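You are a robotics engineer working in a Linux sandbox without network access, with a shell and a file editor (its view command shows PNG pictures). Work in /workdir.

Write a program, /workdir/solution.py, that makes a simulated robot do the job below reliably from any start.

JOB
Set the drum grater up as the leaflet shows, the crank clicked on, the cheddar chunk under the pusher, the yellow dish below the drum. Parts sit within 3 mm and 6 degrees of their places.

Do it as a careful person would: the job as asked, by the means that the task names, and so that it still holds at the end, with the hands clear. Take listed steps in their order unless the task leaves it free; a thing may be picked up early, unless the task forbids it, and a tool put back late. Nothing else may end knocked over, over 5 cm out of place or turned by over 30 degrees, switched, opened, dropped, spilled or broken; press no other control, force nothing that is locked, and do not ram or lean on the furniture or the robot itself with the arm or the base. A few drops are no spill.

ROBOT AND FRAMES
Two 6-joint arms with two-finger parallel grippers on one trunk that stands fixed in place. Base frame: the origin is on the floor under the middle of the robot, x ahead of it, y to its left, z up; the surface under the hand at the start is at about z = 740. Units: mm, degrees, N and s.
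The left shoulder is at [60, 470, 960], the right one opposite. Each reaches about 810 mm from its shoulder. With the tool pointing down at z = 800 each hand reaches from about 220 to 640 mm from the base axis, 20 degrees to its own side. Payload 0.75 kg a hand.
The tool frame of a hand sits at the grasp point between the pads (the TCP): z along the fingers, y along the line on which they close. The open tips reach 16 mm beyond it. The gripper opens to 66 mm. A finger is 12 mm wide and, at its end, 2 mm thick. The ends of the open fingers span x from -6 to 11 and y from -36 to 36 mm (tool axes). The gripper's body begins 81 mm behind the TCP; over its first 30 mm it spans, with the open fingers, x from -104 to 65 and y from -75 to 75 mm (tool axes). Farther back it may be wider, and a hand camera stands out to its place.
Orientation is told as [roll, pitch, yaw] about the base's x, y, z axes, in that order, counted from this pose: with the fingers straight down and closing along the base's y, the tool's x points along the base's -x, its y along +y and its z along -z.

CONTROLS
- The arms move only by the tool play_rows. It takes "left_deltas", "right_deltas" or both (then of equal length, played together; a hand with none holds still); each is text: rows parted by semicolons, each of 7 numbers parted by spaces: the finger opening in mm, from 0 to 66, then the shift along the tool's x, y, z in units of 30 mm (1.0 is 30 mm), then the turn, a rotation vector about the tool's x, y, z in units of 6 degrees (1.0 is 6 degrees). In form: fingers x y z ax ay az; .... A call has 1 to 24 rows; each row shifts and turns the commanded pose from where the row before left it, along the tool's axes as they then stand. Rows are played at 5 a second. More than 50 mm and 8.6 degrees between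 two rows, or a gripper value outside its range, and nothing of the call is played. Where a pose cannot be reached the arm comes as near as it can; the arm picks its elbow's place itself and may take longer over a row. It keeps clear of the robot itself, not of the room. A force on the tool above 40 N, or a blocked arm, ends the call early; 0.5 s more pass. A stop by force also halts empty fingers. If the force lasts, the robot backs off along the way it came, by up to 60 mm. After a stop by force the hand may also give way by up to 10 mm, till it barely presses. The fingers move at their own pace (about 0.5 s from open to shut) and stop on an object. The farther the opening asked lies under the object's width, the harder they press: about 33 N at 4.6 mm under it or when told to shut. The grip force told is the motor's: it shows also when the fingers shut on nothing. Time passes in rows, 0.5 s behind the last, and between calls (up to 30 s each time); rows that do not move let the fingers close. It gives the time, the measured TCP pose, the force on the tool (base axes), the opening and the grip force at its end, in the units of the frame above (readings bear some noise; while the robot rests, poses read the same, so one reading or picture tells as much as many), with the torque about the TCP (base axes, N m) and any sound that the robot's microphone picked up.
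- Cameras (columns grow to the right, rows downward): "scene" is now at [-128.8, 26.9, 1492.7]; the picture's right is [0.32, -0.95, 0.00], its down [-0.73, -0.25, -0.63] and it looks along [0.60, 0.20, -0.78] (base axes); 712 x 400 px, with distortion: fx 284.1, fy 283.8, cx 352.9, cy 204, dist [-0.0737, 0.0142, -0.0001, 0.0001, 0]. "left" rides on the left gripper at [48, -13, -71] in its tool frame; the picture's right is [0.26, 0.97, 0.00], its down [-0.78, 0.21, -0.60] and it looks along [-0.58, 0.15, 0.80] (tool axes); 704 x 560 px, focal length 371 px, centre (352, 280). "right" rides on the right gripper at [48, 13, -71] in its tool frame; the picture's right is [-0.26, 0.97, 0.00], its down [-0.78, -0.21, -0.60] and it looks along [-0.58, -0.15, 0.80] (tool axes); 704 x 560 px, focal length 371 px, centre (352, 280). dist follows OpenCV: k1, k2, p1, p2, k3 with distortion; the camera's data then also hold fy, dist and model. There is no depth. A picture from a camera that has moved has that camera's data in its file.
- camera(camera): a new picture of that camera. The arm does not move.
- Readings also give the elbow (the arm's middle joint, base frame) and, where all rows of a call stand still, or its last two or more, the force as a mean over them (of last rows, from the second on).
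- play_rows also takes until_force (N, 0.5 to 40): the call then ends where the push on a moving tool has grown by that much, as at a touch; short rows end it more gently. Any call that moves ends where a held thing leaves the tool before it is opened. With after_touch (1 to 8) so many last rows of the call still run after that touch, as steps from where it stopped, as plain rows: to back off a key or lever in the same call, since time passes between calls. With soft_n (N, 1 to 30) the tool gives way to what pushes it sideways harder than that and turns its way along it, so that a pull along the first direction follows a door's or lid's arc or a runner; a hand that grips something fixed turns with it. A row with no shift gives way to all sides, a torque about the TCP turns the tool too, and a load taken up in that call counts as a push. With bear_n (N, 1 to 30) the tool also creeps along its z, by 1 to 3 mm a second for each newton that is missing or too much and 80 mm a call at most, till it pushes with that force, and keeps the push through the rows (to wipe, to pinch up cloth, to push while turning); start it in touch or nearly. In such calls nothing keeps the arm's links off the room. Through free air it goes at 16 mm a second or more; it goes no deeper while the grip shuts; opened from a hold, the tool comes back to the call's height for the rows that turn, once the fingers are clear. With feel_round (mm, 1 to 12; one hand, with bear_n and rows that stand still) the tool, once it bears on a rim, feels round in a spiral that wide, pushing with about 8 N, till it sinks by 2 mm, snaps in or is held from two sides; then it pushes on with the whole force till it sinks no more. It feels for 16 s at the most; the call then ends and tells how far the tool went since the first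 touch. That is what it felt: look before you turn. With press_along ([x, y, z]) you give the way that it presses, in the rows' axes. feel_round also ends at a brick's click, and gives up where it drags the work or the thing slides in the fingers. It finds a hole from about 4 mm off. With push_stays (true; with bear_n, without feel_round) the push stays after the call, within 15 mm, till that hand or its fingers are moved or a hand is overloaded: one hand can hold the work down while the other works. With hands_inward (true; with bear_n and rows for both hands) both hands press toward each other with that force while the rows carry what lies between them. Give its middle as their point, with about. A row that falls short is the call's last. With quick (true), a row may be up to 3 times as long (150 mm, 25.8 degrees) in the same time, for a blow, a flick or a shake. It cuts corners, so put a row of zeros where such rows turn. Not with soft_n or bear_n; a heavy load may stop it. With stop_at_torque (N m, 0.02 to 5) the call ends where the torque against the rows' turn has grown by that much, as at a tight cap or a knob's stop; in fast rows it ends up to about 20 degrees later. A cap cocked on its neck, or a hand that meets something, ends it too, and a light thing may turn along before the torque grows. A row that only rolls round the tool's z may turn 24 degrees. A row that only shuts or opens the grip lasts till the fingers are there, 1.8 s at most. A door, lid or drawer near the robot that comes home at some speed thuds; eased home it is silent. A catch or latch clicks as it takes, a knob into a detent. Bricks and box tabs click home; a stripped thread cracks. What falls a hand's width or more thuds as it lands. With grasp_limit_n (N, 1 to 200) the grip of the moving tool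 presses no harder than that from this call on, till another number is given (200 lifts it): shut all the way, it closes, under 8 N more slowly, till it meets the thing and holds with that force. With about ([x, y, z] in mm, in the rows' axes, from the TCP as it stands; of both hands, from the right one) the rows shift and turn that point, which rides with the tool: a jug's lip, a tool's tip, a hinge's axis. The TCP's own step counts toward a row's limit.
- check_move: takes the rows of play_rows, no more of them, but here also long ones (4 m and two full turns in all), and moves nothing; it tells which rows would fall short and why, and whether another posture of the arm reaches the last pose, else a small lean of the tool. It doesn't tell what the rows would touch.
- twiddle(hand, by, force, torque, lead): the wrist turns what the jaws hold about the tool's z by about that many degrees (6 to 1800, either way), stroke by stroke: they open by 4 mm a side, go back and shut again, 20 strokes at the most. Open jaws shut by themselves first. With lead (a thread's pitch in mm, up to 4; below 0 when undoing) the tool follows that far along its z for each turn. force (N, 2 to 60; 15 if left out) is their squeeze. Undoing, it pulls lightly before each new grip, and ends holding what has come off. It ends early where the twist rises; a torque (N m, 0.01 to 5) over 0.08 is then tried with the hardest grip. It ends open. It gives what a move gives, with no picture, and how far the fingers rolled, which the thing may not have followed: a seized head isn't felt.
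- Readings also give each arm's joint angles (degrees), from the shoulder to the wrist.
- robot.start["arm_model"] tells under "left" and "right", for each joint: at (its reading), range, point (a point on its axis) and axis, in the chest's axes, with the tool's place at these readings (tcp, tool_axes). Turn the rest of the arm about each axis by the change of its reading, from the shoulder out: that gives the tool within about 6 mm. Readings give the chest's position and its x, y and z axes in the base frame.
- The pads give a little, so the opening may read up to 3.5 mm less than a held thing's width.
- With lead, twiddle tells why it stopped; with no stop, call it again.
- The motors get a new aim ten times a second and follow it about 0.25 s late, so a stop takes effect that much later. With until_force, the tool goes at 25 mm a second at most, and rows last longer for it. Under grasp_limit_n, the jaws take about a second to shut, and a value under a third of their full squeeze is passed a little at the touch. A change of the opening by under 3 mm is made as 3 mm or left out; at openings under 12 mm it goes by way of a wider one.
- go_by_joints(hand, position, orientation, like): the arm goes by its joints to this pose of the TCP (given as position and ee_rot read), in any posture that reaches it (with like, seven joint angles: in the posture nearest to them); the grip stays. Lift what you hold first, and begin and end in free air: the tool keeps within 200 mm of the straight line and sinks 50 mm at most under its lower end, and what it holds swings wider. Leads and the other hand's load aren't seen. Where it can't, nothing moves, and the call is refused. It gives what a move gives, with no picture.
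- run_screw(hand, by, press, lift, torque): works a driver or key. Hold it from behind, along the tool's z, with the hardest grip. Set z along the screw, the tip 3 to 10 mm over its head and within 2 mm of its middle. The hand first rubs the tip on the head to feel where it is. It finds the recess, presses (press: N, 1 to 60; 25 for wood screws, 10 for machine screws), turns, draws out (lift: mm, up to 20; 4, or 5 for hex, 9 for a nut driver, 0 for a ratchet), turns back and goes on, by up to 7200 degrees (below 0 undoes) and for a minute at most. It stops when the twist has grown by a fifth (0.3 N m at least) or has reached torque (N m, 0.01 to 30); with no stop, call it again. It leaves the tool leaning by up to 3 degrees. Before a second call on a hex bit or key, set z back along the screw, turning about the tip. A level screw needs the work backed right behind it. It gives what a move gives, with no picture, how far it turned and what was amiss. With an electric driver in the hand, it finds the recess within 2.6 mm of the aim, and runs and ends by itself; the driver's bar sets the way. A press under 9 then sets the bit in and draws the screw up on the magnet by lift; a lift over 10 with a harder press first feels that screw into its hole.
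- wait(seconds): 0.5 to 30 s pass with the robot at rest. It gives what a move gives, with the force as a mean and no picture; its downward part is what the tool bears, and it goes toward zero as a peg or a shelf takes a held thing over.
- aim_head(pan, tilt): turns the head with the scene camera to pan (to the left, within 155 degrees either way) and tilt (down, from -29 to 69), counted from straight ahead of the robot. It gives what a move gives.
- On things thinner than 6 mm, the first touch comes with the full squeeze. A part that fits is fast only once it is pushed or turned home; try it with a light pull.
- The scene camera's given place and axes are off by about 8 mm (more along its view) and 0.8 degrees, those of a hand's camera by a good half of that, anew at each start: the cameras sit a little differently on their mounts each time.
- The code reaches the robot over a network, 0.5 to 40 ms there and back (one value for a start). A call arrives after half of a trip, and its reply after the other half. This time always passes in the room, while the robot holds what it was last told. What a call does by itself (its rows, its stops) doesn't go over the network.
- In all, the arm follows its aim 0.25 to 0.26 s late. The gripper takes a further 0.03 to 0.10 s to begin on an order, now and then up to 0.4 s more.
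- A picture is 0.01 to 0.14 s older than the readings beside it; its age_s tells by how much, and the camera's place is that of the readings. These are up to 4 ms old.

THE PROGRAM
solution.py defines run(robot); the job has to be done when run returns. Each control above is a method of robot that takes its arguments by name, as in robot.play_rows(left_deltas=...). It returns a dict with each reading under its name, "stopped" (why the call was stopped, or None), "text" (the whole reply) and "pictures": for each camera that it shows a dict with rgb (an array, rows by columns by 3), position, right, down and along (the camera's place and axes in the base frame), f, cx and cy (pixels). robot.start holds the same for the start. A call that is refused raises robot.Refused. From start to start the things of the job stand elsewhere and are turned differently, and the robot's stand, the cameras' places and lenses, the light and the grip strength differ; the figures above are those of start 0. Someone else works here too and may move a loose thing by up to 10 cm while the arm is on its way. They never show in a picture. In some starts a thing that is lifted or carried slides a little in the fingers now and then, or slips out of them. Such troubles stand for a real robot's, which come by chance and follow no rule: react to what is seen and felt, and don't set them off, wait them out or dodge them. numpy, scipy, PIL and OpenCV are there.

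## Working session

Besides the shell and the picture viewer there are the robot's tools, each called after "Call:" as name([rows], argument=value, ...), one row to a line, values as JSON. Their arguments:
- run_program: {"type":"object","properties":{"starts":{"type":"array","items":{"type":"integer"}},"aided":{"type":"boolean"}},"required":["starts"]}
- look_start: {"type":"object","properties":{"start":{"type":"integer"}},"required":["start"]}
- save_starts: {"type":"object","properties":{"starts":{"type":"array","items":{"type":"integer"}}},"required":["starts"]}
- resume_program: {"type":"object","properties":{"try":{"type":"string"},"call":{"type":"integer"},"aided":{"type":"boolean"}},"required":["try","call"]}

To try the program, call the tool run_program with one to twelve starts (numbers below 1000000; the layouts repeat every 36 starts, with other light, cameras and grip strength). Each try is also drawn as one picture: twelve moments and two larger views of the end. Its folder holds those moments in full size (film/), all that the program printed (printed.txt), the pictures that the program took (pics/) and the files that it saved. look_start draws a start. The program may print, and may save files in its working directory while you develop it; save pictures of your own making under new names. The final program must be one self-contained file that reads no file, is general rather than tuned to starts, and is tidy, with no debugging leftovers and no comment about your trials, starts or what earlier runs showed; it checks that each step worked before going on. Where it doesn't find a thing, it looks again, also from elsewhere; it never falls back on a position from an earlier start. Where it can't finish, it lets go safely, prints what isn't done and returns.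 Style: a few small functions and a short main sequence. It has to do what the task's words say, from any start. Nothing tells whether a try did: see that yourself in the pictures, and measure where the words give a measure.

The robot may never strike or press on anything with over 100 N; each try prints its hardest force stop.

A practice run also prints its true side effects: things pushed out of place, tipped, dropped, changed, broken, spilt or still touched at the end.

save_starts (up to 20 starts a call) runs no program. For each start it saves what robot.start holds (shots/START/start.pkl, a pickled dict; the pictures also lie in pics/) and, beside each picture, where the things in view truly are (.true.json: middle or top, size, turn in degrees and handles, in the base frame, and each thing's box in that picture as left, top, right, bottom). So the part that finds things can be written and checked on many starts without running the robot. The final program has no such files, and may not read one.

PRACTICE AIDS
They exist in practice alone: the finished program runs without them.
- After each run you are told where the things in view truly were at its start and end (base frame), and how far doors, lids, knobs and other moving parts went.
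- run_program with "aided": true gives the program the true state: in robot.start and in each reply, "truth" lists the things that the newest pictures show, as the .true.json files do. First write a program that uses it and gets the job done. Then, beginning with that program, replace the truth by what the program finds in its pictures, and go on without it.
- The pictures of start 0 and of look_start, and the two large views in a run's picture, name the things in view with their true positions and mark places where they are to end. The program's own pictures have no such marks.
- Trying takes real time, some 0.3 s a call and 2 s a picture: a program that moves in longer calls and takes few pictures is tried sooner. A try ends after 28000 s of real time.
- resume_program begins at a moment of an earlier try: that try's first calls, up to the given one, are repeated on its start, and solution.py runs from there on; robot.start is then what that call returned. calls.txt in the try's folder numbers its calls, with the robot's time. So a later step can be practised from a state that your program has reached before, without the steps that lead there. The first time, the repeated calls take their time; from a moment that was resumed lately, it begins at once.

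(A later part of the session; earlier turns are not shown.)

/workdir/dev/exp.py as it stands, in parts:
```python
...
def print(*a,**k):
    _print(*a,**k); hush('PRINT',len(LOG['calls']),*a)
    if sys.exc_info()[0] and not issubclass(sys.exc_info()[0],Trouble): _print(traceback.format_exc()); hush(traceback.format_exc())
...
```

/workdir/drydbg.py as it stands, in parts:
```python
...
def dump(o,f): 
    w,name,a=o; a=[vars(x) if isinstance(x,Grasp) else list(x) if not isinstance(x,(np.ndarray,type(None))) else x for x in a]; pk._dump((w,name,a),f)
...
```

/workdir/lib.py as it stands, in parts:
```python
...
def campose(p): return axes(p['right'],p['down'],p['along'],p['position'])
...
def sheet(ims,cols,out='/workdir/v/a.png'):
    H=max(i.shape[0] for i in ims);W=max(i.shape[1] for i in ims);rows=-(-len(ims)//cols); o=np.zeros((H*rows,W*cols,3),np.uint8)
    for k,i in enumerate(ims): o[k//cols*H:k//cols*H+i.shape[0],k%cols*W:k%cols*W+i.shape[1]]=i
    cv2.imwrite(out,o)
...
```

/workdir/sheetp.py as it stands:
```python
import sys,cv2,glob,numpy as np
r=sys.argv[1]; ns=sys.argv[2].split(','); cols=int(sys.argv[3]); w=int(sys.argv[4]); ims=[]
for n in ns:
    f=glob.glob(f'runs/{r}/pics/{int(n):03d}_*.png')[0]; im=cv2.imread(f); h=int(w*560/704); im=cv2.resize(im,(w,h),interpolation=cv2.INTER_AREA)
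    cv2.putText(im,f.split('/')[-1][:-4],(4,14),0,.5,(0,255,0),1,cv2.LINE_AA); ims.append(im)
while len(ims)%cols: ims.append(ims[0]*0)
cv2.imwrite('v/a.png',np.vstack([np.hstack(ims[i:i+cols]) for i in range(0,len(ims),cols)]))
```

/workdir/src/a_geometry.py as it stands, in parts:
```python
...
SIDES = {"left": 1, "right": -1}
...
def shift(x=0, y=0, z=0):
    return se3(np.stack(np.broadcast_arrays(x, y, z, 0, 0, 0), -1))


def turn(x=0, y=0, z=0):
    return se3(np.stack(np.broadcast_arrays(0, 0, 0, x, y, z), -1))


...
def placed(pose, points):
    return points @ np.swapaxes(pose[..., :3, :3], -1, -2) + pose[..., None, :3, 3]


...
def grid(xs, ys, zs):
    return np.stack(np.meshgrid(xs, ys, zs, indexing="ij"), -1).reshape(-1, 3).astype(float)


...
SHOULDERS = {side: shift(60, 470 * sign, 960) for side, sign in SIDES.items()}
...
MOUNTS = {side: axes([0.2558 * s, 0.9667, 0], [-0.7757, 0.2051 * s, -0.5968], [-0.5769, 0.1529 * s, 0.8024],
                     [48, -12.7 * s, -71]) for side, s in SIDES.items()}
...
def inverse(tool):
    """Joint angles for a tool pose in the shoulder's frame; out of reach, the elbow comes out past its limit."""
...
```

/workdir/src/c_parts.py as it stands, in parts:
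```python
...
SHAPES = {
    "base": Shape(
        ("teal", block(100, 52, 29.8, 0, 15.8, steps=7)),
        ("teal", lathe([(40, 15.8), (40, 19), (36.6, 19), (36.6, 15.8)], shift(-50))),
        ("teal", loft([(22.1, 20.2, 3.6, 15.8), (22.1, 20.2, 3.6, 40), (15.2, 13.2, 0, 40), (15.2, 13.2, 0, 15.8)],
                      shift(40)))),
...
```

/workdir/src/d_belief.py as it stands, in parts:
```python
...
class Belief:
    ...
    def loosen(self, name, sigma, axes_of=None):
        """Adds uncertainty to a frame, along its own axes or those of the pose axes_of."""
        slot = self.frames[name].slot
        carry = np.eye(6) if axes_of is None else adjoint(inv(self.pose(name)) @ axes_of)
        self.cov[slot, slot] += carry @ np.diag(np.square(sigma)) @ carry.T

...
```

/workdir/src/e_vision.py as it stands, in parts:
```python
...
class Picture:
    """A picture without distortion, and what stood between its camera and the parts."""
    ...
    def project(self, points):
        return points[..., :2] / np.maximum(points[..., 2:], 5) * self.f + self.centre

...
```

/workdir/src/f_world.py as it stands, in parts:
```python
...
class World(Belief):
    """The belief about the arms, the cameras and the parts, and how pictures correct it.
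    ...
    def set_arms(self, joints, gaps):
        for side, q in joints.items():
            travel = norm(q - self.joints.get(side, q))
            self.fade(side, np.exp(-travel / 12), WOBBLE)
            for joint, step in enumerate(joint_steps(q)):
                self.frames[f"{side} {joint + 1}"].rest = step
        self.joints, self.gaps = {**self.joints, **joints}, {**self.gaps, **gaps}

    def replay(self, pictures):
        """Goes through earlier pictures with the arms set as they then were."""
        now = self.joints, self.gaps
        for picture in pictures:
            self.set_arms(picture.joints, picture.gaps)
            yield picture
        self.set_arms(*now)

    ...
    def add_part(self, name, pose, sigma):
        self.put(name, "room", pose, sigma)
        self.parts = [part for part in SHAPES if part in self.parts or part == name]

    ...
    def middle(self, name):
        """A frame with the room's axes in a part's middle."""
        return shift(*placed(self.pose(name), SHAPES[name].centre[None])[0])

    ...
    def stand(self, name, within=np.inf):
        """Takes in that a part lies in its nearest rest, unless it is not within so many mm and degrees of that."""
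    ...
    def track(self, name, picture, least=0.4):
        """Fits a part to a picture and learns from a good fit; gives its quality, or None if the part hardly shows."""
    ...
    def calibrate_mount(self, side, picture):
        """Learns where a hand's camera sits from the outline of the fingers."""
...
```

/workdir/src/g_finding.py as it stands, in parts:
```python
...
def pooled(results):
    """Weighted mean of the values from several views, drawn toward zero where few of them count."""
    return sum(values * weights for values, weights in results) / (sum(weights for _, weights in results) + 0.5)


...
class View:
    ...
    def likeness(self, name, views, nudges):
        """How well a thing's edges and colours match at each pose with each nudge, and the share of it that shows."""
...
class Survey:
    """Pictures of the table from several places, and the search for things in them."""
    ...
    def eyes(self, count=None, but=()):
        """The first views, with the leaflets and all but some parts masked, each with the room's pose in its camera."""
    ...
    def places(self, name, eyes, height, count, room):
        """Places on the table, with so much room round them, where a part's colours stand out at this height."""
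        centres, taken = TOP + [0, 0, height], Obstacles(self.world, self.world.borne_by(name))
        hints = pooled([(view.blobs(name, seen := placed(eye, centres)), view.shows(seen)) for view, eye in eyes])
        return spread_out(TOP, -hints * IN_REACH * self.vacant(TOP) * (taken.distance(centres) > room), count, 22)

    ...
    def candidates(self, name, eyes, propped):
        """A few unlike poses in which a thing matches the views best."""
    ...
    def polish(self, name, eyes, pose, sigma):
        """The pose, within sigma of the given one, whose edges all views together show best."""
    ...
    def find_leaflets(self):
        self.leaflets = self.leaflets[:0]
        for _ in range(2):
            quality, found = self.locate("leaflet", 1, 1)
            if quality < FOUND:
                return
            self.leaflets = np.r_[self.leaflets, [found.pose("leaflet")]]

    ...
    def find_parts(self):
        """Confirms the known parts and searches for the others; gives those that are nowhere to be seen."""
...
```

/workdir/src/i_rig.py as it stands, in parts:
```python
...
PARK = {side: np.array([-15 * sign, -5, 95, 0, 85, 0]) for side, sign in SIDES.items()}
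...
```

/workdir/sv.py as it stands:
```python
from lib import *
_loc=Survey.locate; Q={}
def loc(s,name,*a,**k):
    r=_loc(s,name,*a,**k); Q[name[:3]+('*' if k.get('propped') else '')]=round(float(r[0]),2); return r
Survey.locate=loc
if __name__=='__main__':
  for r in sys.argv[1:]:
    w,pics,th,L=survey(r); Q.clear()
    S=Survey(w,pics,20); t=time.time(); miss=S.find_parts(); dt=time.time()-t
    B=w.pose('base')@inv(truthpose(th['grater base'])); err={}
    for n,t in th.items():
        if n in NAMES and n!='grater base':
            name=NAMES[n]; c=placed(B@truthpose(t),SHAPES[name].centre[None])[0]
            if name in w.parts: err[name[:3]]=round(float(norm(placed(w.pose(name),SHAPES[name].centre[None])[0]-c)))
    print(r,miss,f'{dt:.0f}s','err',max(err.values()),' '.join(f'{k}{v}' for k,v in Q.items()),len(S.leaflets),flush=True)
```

View /workdir/v/a.png

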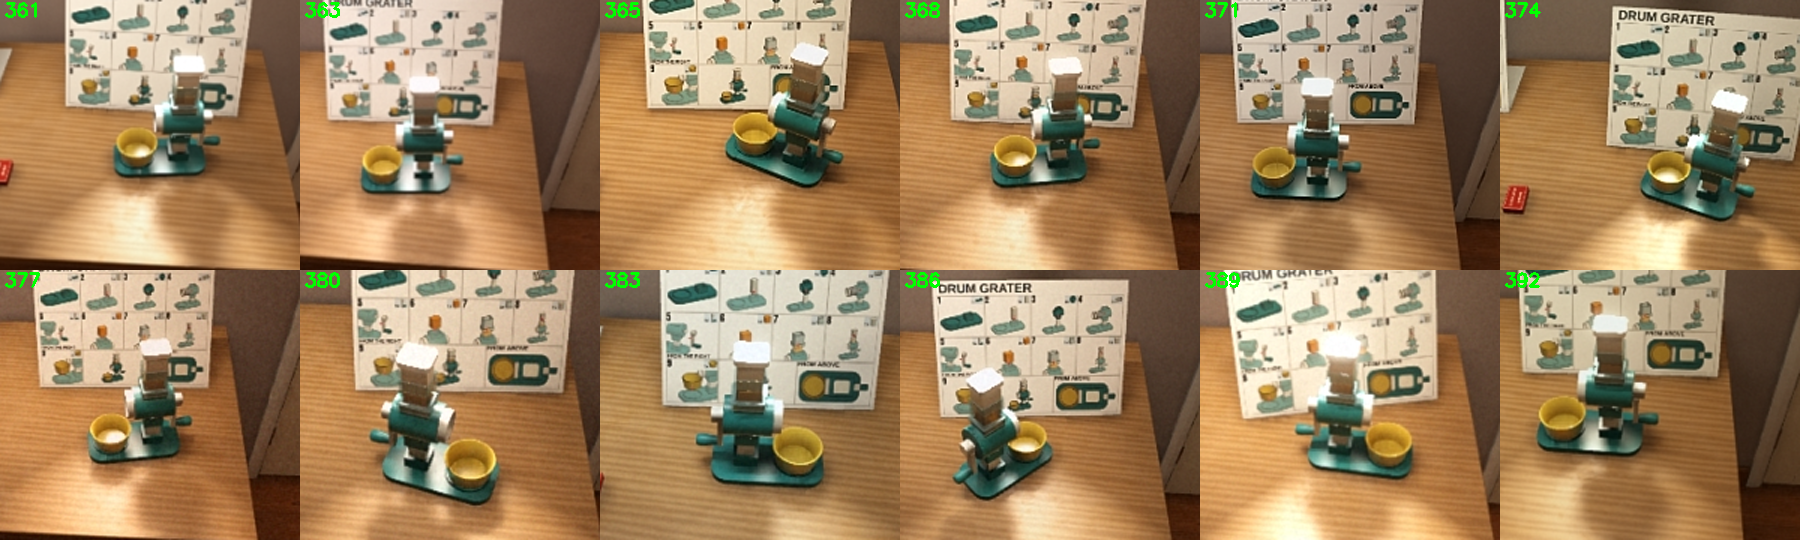

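```bash
cd /workdir && python3 sheetp.py 064_start389 5,7,10,16,22,26,32,207 4 420; cat runs/064_start389/pics/007_left.json; cat sv2.py | head -30; sed -n 13,40p lib.py | cut -c1-260
```

```text
{"position": [231.1, 355.1, 1045.4], "right": [0.8741, 0.4238, 0.2375], "down": [0.1847, -0.7421, 0.6444], "along": [0.4494, -0.5193, -0.7269], "f": 370.8, "cx": 352.0, "cy": 280.0, "age_s": 0.123}# re-run a later survey of a run: sv2.py run first_call...
from sv import *
r=sys.argv[1]; L=loadlog(r)
sc=[k for k,p in enumerate(L['pics']) if p['camera']=='scene']
for n in map(int,sys.argv[2:]):
    k=[k for k in sc if L['pics'][k]['n']>=n][0]; Q.clear()
    pics=[loadpic(r,L,j)[1] for j in range(k,k+7)]; w=loadpic(r,L,k+6)[0]; w.failed_grasps=[]
    t=time.time(); S=Survey(w,pics,20); miss=S.find_parts()
    print(L['pics'][k]['n'],miss,f'{time.time()-t:.0f}s',Q,[(n,w.middle(n)[:3,3].round().tolist(),w.pose(n)[2,:3].round(2).tolist()) for n in w.loose if n[:3] in Q])
def draw(world,pic,names=None,sc=1,rot=False):
    im=cv2.resize(pic.rgb[...,::-1].copy(),None,fx=sc,fy=sc,interpolation=cv2.INTER_CUBIC)
    for n in names or world.parts:
        v=world.pose(n,pic.camera); p,d=world.edges_in(pic,n,v,250)
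        for u in pic.project(placed(v,p)): cv2.circle(im,tuple(np.round(((u+.5)*sc-.5)*16).astype(int)),12,(255,0,255),-1,cv2.LINE_AA,4)
    return im[::-1,::-1].copy() if rot else im
def layout(s):
    th={}
    for c in ('scene','left','right'):
        for t in json.load(open(f'/workdir/shots/{s}/pics/000_{c}.true.json'))['things']: th[t['name']]=t
    return th
def unsnap(w,s):
    w.__dict__.update({k:(v.copy() if hasattr(v,'copy') else v) for k,v in s.items()}); w.frames={n:Frame(*f) for n,f in s['frames'].items()}; return w
def rundir(r): return glob.glob(f'/workdir/runs/{r}*')[-1] if '/' not in r else r
def loadlog(r): return pickle.load(open(rundir(r)+'/log.pkl','rb'))
def loadpic(r,L,k):
    p=L['pics'][k]; w=unsnap(World(),p['world']); rgb=cv2.imread(picfile(r,L,k))[...,::-1].copy()
    pic=Picture(p['camera']+' camera',dict(p['shot'],rgb=rgb),w.joints,w.gaps); pic.n=p['n']; return w,pic
def sheet(ims,cols,out='/workdir/v/a.png'):
    H=max(i.shape[0] for i in ims);W=max(i.shape[1] for i in ims);rows=-(-len(ims)//cols); o=np.zeros((H*rows,W*cols,3),np.uint8)
    for k,i in enumerate(ims): o[k//cols*H:k//cols*H+i.shape[0],k%cols*W:k%cols*W+i.shape[1]]=i
    cv2.imwrite(out,o)
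def picfile(r,L,k):
    p=L['pics'][k]
    if p['n']==0: return f"{rundir(r)}/pics/000_{p['camera']}.png"
    F=sorted([f for f in glob.glob(rundir(r)+'/pics/*.png') if not f.split('/')[-1].startswith('000')],key=lambda f:int(f.split('/')[-1].split('_')[0]))
    return F[k-len(L['pics'])]
def survey(r,n=9):
```

View /workdir/v/a.png

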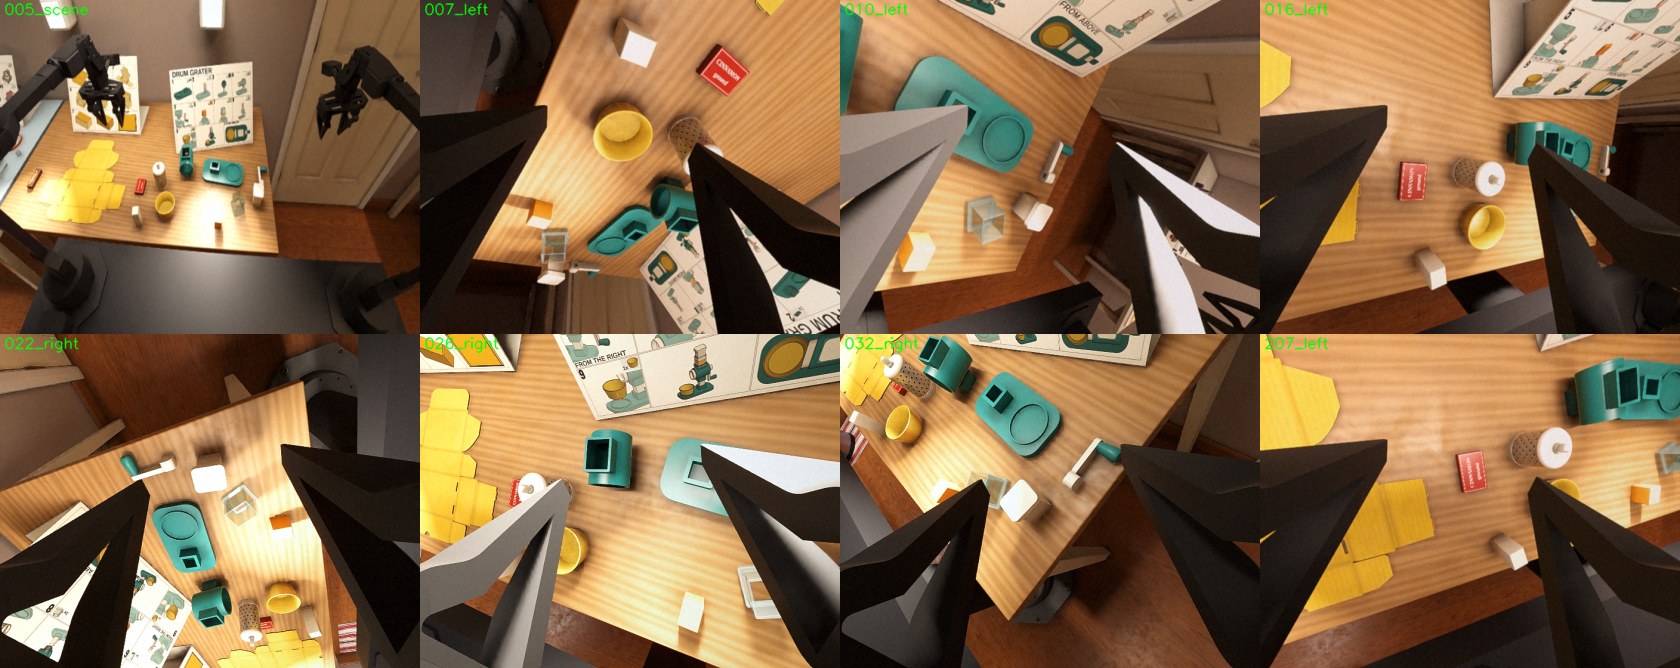

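```bash
cd /workdir && cat > sv3.py <<'E'
# replay the first surveys of an unlogged run from its pictures
from lib import *
r=sys.argv[1]; N=int(sys.argv[2])
F=sorted(glob.glob(f'runs/{r}/pics/*.png'),key=lambda f:int(f.split('/')[-1].split('_')[0]))
def shot(f):
    d=json.load(open(f[:-3]+'json')); d['rgb']=cv2.imread(f)[...,::-1].copy(); return d
def cam(f): return f.split('_')[-1][:-4]
def qof(h,d): return inverse(inv(SHOULDERS[h])@campose(d)@inv(MOUNTS[h]))
w=World(); first={cam(f):shot(f) for f in F[:3]}
w.set_arms({h:qof(h,first[h]) for h in SIDES},{h:66 for h in SIDES})
for h in SIDES: print(h,w.calibrate_mount(h,Picture(h+' camera',first[h],w.joints,w.gaps)))
_loc=Survey.locate; _conf=Survey.confirm
def loc(s,name,*a,**k):
    q,f=_loc(s,name,*a,**k)
    if name!='leaflet': print(f' {name[:4]}{"*" if k.get("propped") else ""} {q:.2f}',f.middle(name)[:3,3].round().astype(int).tolist() if f else None,end='')
    return q,f
def conf(s,name):
    q=_conf(s,name); print(f' ={name[:4]} {q:.2f}',end=''); return q
Survey.locate=loc; Survey.confirm=conf
for k in range(N):
    pics=[]
    for f in F[3+7*k:10+7*k]:
        d,c=shot(f),cam(f); w.set_arms({**PARK,**({c:qof(c,d)} if c!='scene' else {})},{})
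        if c=='scene': w.frames['scene camera'].rest=campose(d)
        pics.append(Picture(c+' camera',d,w.joints,w.gaps))
    w.set_arms(dict(PARK),{})
    print(k,Survey(w,pics,20+5*(0,6,9)[k%3]).find_parts(),flush=True)
    if k==0: pickle.dump((w,pics),open('/tmp/s0.pkl','wb'))
E
timeout 560 python3 sv3.py 064_start389 4; cat src/e_vision.py | sed -n 1,165p
```

```text
left 0.99659866
right 1.0
 base 0.69 [520, -29, 760] hous 0.72 [521, 150, 791] dish 0.73 [353, 225, 761] drum 0.67 [454, 266, 795] ched 0.45 [311, 536, 754] push 0.70 [408, -184, 773] colu 0.76 [296, 333, 778] cran 0.74 [511, -226, 753] chut 0.62 [379, -97, 770] ched* 0.47 [353, 202, 757]0 ['cheddar']
 =base 0.69 =hous 0.68 =dish 0.75 =drum 0.63 ched 0.48 [358, 463, 761] =push 0.71 =colu 0.76 =cran 0.76 =chut 0.60 ched* 0.44 [343, 204, 766]1 ['cheddar']
 =base 0.67 =hous 0.67 =dish 0.75 =drum 0.64 ched 0.49 [313, 536, 758] =push 0.62 =colu 0.73 =cran 0.67 =chut 0.60 ched* 0.51 [360, 202, 777]2 ['cheddar']
 =base 0.73 =hous 0.73 =dish 0.76 =drum 0.70 ched 0.46 [311, 535, 758] =push 0.68 =colu 0.77 =cran 0.73 =chut 0.62 ched* 0.42 [358, 201, 758]3 ['cheddar']
# --------------------------------------------------------------------------------------------------------------- vision

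DIRECTIONS = 8
FULL = np.float32(255)


def packed(shares):
    """A map of shares as bytes, which takes far less memory."""
    return np.rint(FULL * shares).astype(np.uint8)


def edge_layers(normals):
    return np.rint(np.arctan2(normals[..., 1], normals[..., 0]) * DIRECTIONS / np.pi).astype(int) % DIRECTIONS


class Picture:
    """A picture without distortion, and what stood between its camera and the parts."""

    def __init__(self, camera, shot, joints, gaps):
        self.camera, self.joints, self.gaps = camera, joints, gaps
        rgb, self.f, self.centre = shot["rgb"], shot["f"], np.array([shot["cx"], shot["cy"]]) - 0.5
        if "dist" in shot:
            lens = np.array([[self.f, 0, self.centre[0]], [0, shot["fy"], self.centre[1]], [0, 0, 1]])
            self.f, self.centre = 1.5 * self.f, 1.5 * self.centre
            ideal = np.array([[self.f, 0, self.centre[0]], [0, self.f, self.centre[1]], [0, 0, 1]])
            size = (rgb.shape[1] * 3 // 2, rgb.shape[0] * 3 // 2)
            maps = cv2.initUndistortRectifyMap(lens, np.array(shot["dist"]), None, ideal, size, cv2.CV_32FC1)
            rgb = cv2.remap(rgb, *maps, cv2.INTER_CUBIC)
        self.rgb, self.size = rgb, np.array(rgb.shape[1::-1])

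    @cached_property
    def tones(self):
        """Brightness and two colour differences, all logarithmic."""
        logs = np.log(cv2.GaussianBlur(self.rgb.astype(np.float32), (0, 0), 0.7) + 25)
        return cv2.transform(logs, np.array([[1 / 3, 1 / 3, 1 / 3], [1, 0, -1], [-0.58, 1.16, -0.58]]))

    @cached_property
    def edge_maps(self):
        """How clearly an edge of each direction passes near each pixel, with a narrow and a wide tolerance."""
        gx, gy = (cv2.Sobel(self.tones, cv2.CV_32F, *order, scale=1 / 8) for order in ((1, 0), (0, 1)))
        xx, xy, yy = (cv2.transform(a * b, np.ones((1, 3))) for a, b in ((gx, gx), (gx, gy), (gy, gy)))
        narrow, wide = np.empty((2, DIRECTIONS, *xx.shape), np.uint8)
        for k, frame in enumerate(turn(z=np.arange(DIRECTIONS) * 180 / DIRECTIONS)[:, :2, :2]):
            across, along = (np.sqrt(np.abs(c * c * xx + 2 * c * s * xy + s * s * yy)) for c, s in frame.T.tolist())
            edge = np.maximum(across - 1.5 * along - 0.008, 0)
            edge /= edge + 0.02
            narrow[k] = packed(cv2.GaussianBlur(edge, (0, 0), 1))
            wide[k] = packed(cv2.GaussianBlur(cv2.dilate(edge, np.ones((5, 5))), (0, 0), 2.5))
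        return narrow, wide

    def project(self, points):
        return points[..., :2] / np.maximum(points[..., 2:], 5) * self.f + self.centre

    def covers(self, points):
        pixels = self.project(points)
        return (points[..., 2] > 20) & (pixels > 4).all(-1) & (pixels < self.size - 5).all(-1)

    def edge_pixels(self, view, points, directions):
        """Where edge points fall in the picture, and the edges' normals there."""
        pixels = self.project(placed(view, points))
        along = unit(self.project(placed(view, points + 0.1 * directions)) - pixels)
        return pixels, along[..., ::-1] * [-1, 1]

    def index(self, layers, pixels):
        """Where pixels lie in a flattened stack of maps of the picture's size."""
        return np.clip(np.rint(pixels), 0, self.size - 1).astype(int) @ [1, self.size[0]] + layers * self.size.prod()

    def read(self, maps, layers, pixels):
        return maps.reshape(-1, *maps.shape[3:])[self.index(layers, pixels)]

    def edge_support(self, views, points, directions, wide):
        pixels, normals = self.edge_pixels(views, points, directions)
        return self.read(self.edge_maps[wide], edge_layers(normals), pixels) / FULL

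    def nearest_edges(self, pixels, normals, reach):
        """Offset along each normal to the edge that suits best, and how clear that edge is."""
        steps = np.arange(-np.ceil(reach) - 1.5, np.ceil(reach) + 1.6, 0.5)
        lines = pixels[:, None] + normals[:, None] * steps[:, None]
        beside = (normals[:, ::-1] * [-1.5, 1.5])[:, None]
        tones = sum(cv2.remap(self.tones, (lines + k * beside).astype(np.float32), None, cv2.INTER_LINEAR,
                              borderMode=cv2.BORDER_REPLICATE) for k in (-1, 0, 1)) / 3
        slope = norm(tones[:, 3:] - tones[:, :-3], axis=2)
        before, here, after, offsets = slope[:, :-2], slope[:, 1:-1], slope[:, 2:], steps[2:-3] + 0.25
        merit = (here > before) * (here >= after) * here / (here + 0.06) * np.exp(-2 * (offsets / reach) ** 2)
        best = np.arange(len(pixels)), merit.argmax(1)
        nudge = 0.25 * (before - after)[best] / np.minimum((before - 2 * here + after)[best], -1e-6)
        clarity = np.clip((here[best] - 0.02) / 0.06, 0, 1) * (merit[best] > 0)
        return offsets[best[1]] + np.clip(nudge, -0.5, 0.5), clarity


def behind_faces(points, faces):
    """Which points lie behind any of the triangles, all in the camera's frame."""
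    normals = np.cross(faces[:, 1] - faces[:, 0], faces[:, 2] - faces[:, 0])
    depths = (normals * faces[:, 0]).sum(1)
    faces, normals, depths = (a[depths < 0].astype(np.float32) for a in (faces, normals, depths))
    nearer = (points - unit(points)).astype(np.float32)
    covered = nearer @ normals.T < depths
    for k in range(3):
        covered &= nearer @ np.cross(faces[:, k - 1], faces[:, k]).T <= 0
    return covered.any(1)


def behind_balls(points, centres, radii):
    along = unit(points) @ centres.T
    crossed = (centres ** 2).sum(1) - along ** 2 < radii ** 2
    return (crossed & (along > 0) & (along < norm(points, axis=1)[:, None])).any(1)


def outline(shape, view, count, creases=True):
    """About count points on the edges that a camera sees of a shape at the pose view, and the edges' directions."""
    ends, faces, crease = shape.edges
    front = (shape.normals * (inv(view)[:3, 3] - shape.faces[:, 0])).sum(1) > 0
    ends = ends[(front[faces].sum(1) == 1) | (creases & crease & front[faces].any(1))]
    rays = unit(placed(view, ends))
    lengths = norm(rays[:, 1] - rays[:, 0], axis=1) + 1e-9
    marks = (np.arange(count) + 0.5) / count * lengths.sum()
    index = np.searchsorted(lengths.cumsum(), marks)
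    spans = ends[index, 1] - ends[index, 0]
    points = ends[index, 1] - spans * ((lengths.cumsum()[index] - marks) / lengths[index])[:, None]
    seen = ~behind_faces(placed(view, points), placed(view, shape.faces))
    return points[seen], unit(spans[seen])


def pixel_jacobian(picture, view, points, normals):
    """How far edge points move along their normals with a twist of their shape."""
    seen = placed(view, points)
    pull = np.c_[normals, -(normals * seen[:, :2]).sum(1) / seen[:, 2]] * picture.f / seen[:, 2:] @ view[:3, :3]
    return np.c_[pull, np.radians(np.cross(points, pull))]


def search_twist(score, cov, count=1500):
    """The twist with the best score among those that the covariance allows, by ever narrower sampling."""
    root, mean, spread = np.linalg.cholesky(cov), np.zeros(6), 1.3 * np.eye(6)
    for stage in range(7):
        draws = mean + RANDOM.standard_normal((count if stage == 0 else 400, 6)) @ spread.T
        merit = 60 * score(se3(draws @ root.T), stage < 4) - 0.5 * (draws ** 2).sum(1)
        best = draws[np.argsort(-merit)[:20]]
        mean = best[:1 if stage < 2 else 5].mean(0)
        spread = np.linalg.cholesky(0.7 * np.cov(best.T) + 0.05 * spread @ spread.T)
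    return root @ mean


def fit_edges(picture, view, points, directions, cov, twist):
    """Refines a twist till the edge points lie on edges; gives it, its covariance and the share of points that do."""
    scale = picture.f / np.median(placed(view, points)[:, 2])
    slack = np.hypot(0.45, 0.22 * scale)
    variance = slack ** 2 * max(len(points) / 14, 4)
    for reach in (3 + 3 * slack, 2 + 2 * slack, 1.5 + 1.5 * slack):
        now = view @ se3(twist)
        pixels, normals = picture.edge_pixels(now, points, directions)
        offsets, clarity = picture.nearest_edges(pixels, normals, reach)
        jacobian, step = pixel_jacobian(picture, now, points, normals), np.zeros(6)
        for _ in range(4):
            misses = offsets - jacobian @ step
            weighted = jacobian.T * clarity / (1 + (misses / (0.3 * reach)) ** 2) / variance
            after = inv(weighted @ jacobian + inv(cov))
            step = after @ (weighted @ offsets - solve(cov, twist))
        twist = twist + step
    return twist, after, np.mean(np.sqrt(clarity) * (np.abs(offsets - jacobian @ step) < 1.8 * slack))
```

```bash
cd /workdir && cat > t3.py <<'E'
from lib import *
w,pics=pickle.load(open('/tmp/s0.pkl','rb'))
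S=Survey(w,pics,20); S.find_leaflets(); name='cheddar'; eyes=S.eyes(None,[name])
true=shift(315,-11,740)@turn(z=177)
pl=S.places(name,eyes,21,20,12); print('rank',np.flatnonzero(norm(pl[:,:2]-true[:2,3],axis=1)<25),pl[:8,:2].tolist())
nud=grid(*[np.arange(-15,16,5)]*2,0)
res=[view.likeness(name,(eye@true)[None],nud@eye[:3,:3].T) for view,eye in eyes]
m=pooled(res); k=m.argmax(); print('true merit',m.max(),[(round(float(a[0,k]),2),round(float(b[0,0]),2)) for a,b in res])
for c in S.candidates(name,eyes,False):
    mm=pooled([view.likeness(name,(eye@c)[None],nud[24:25]@eye[:3,:3].T) for view,eye in eyes]); print(placed(c,SHAPES[name].centre[None])[0].round(),mm.round(2))
pose=true
for share in (1,.5): pose=S.polish(name,eyes,pose,share*np.array([4,4,.5,.5,.5,7]))
t=deepcopy(w); t.add_part(name,pose,[1]*6); t.loosen(name,[2,2,.25,.25,.25,3.5],t.middle(name)); t.stand(name,4)
print([t.track(name,p) for p in t.replay(pics)],t.middle(name)[:3,3])
ims=[]
for p in t.replay(pics):
    c=p.project(placed(t.pose(name,p.camera),SHAPES[name].centre[None])[0]); M=np.float32([[3,0,110-3*c[0]],[0,3,110-3*c[1]]])
    ims.append(cv2.warpAffine(p.rgb[...,::-1].copy(),M,(220,220)))
sheet(ims,7)
E
python3 t3.py
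```

```text
rank [6] [[632.0, 618.0], [356.0, 432.0], [554.0, 516.0], [386.0, 432.0], [272.0, 600.0], [410.0, 432.0], [308.0, 12.0], [338.0, 450.0]]
true merit 0.7376528310244465 [(0.68, 1.0), (1.12, 0.91), (0.69, 0.66), (0.0, 0.0), (0.94, 1.0), (0.71, 1.0), (0.55, 0.36)]
[353. 465. 761.] [[0.73]]
[353. 465. 761.] [[0.7]]
[361. 447. 761.] [[0.64]]
[365. 447. 758.] [[0.62]]
[311. -15. 761.] [[0.61]]
[351. 447. 758.] [[0.62]]
[np.float32(0.31971082), np.float32(0.7536734), np.float32(0.4422419), None, np.float32(0.47500038), np.float32(0.5919352), np.float32(0.61304295)] [314.4  -11.91 761.  ]
```

View /workdir/v/a.png

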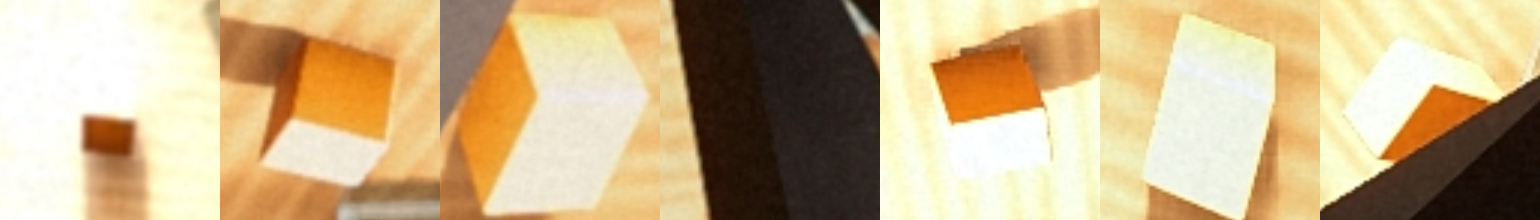

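```bash
cd /workdir && cmp solution.py old/solution_final_d.py && cmp solution.py runs/064_start361/solution.py && echo same
```

```text
same
```

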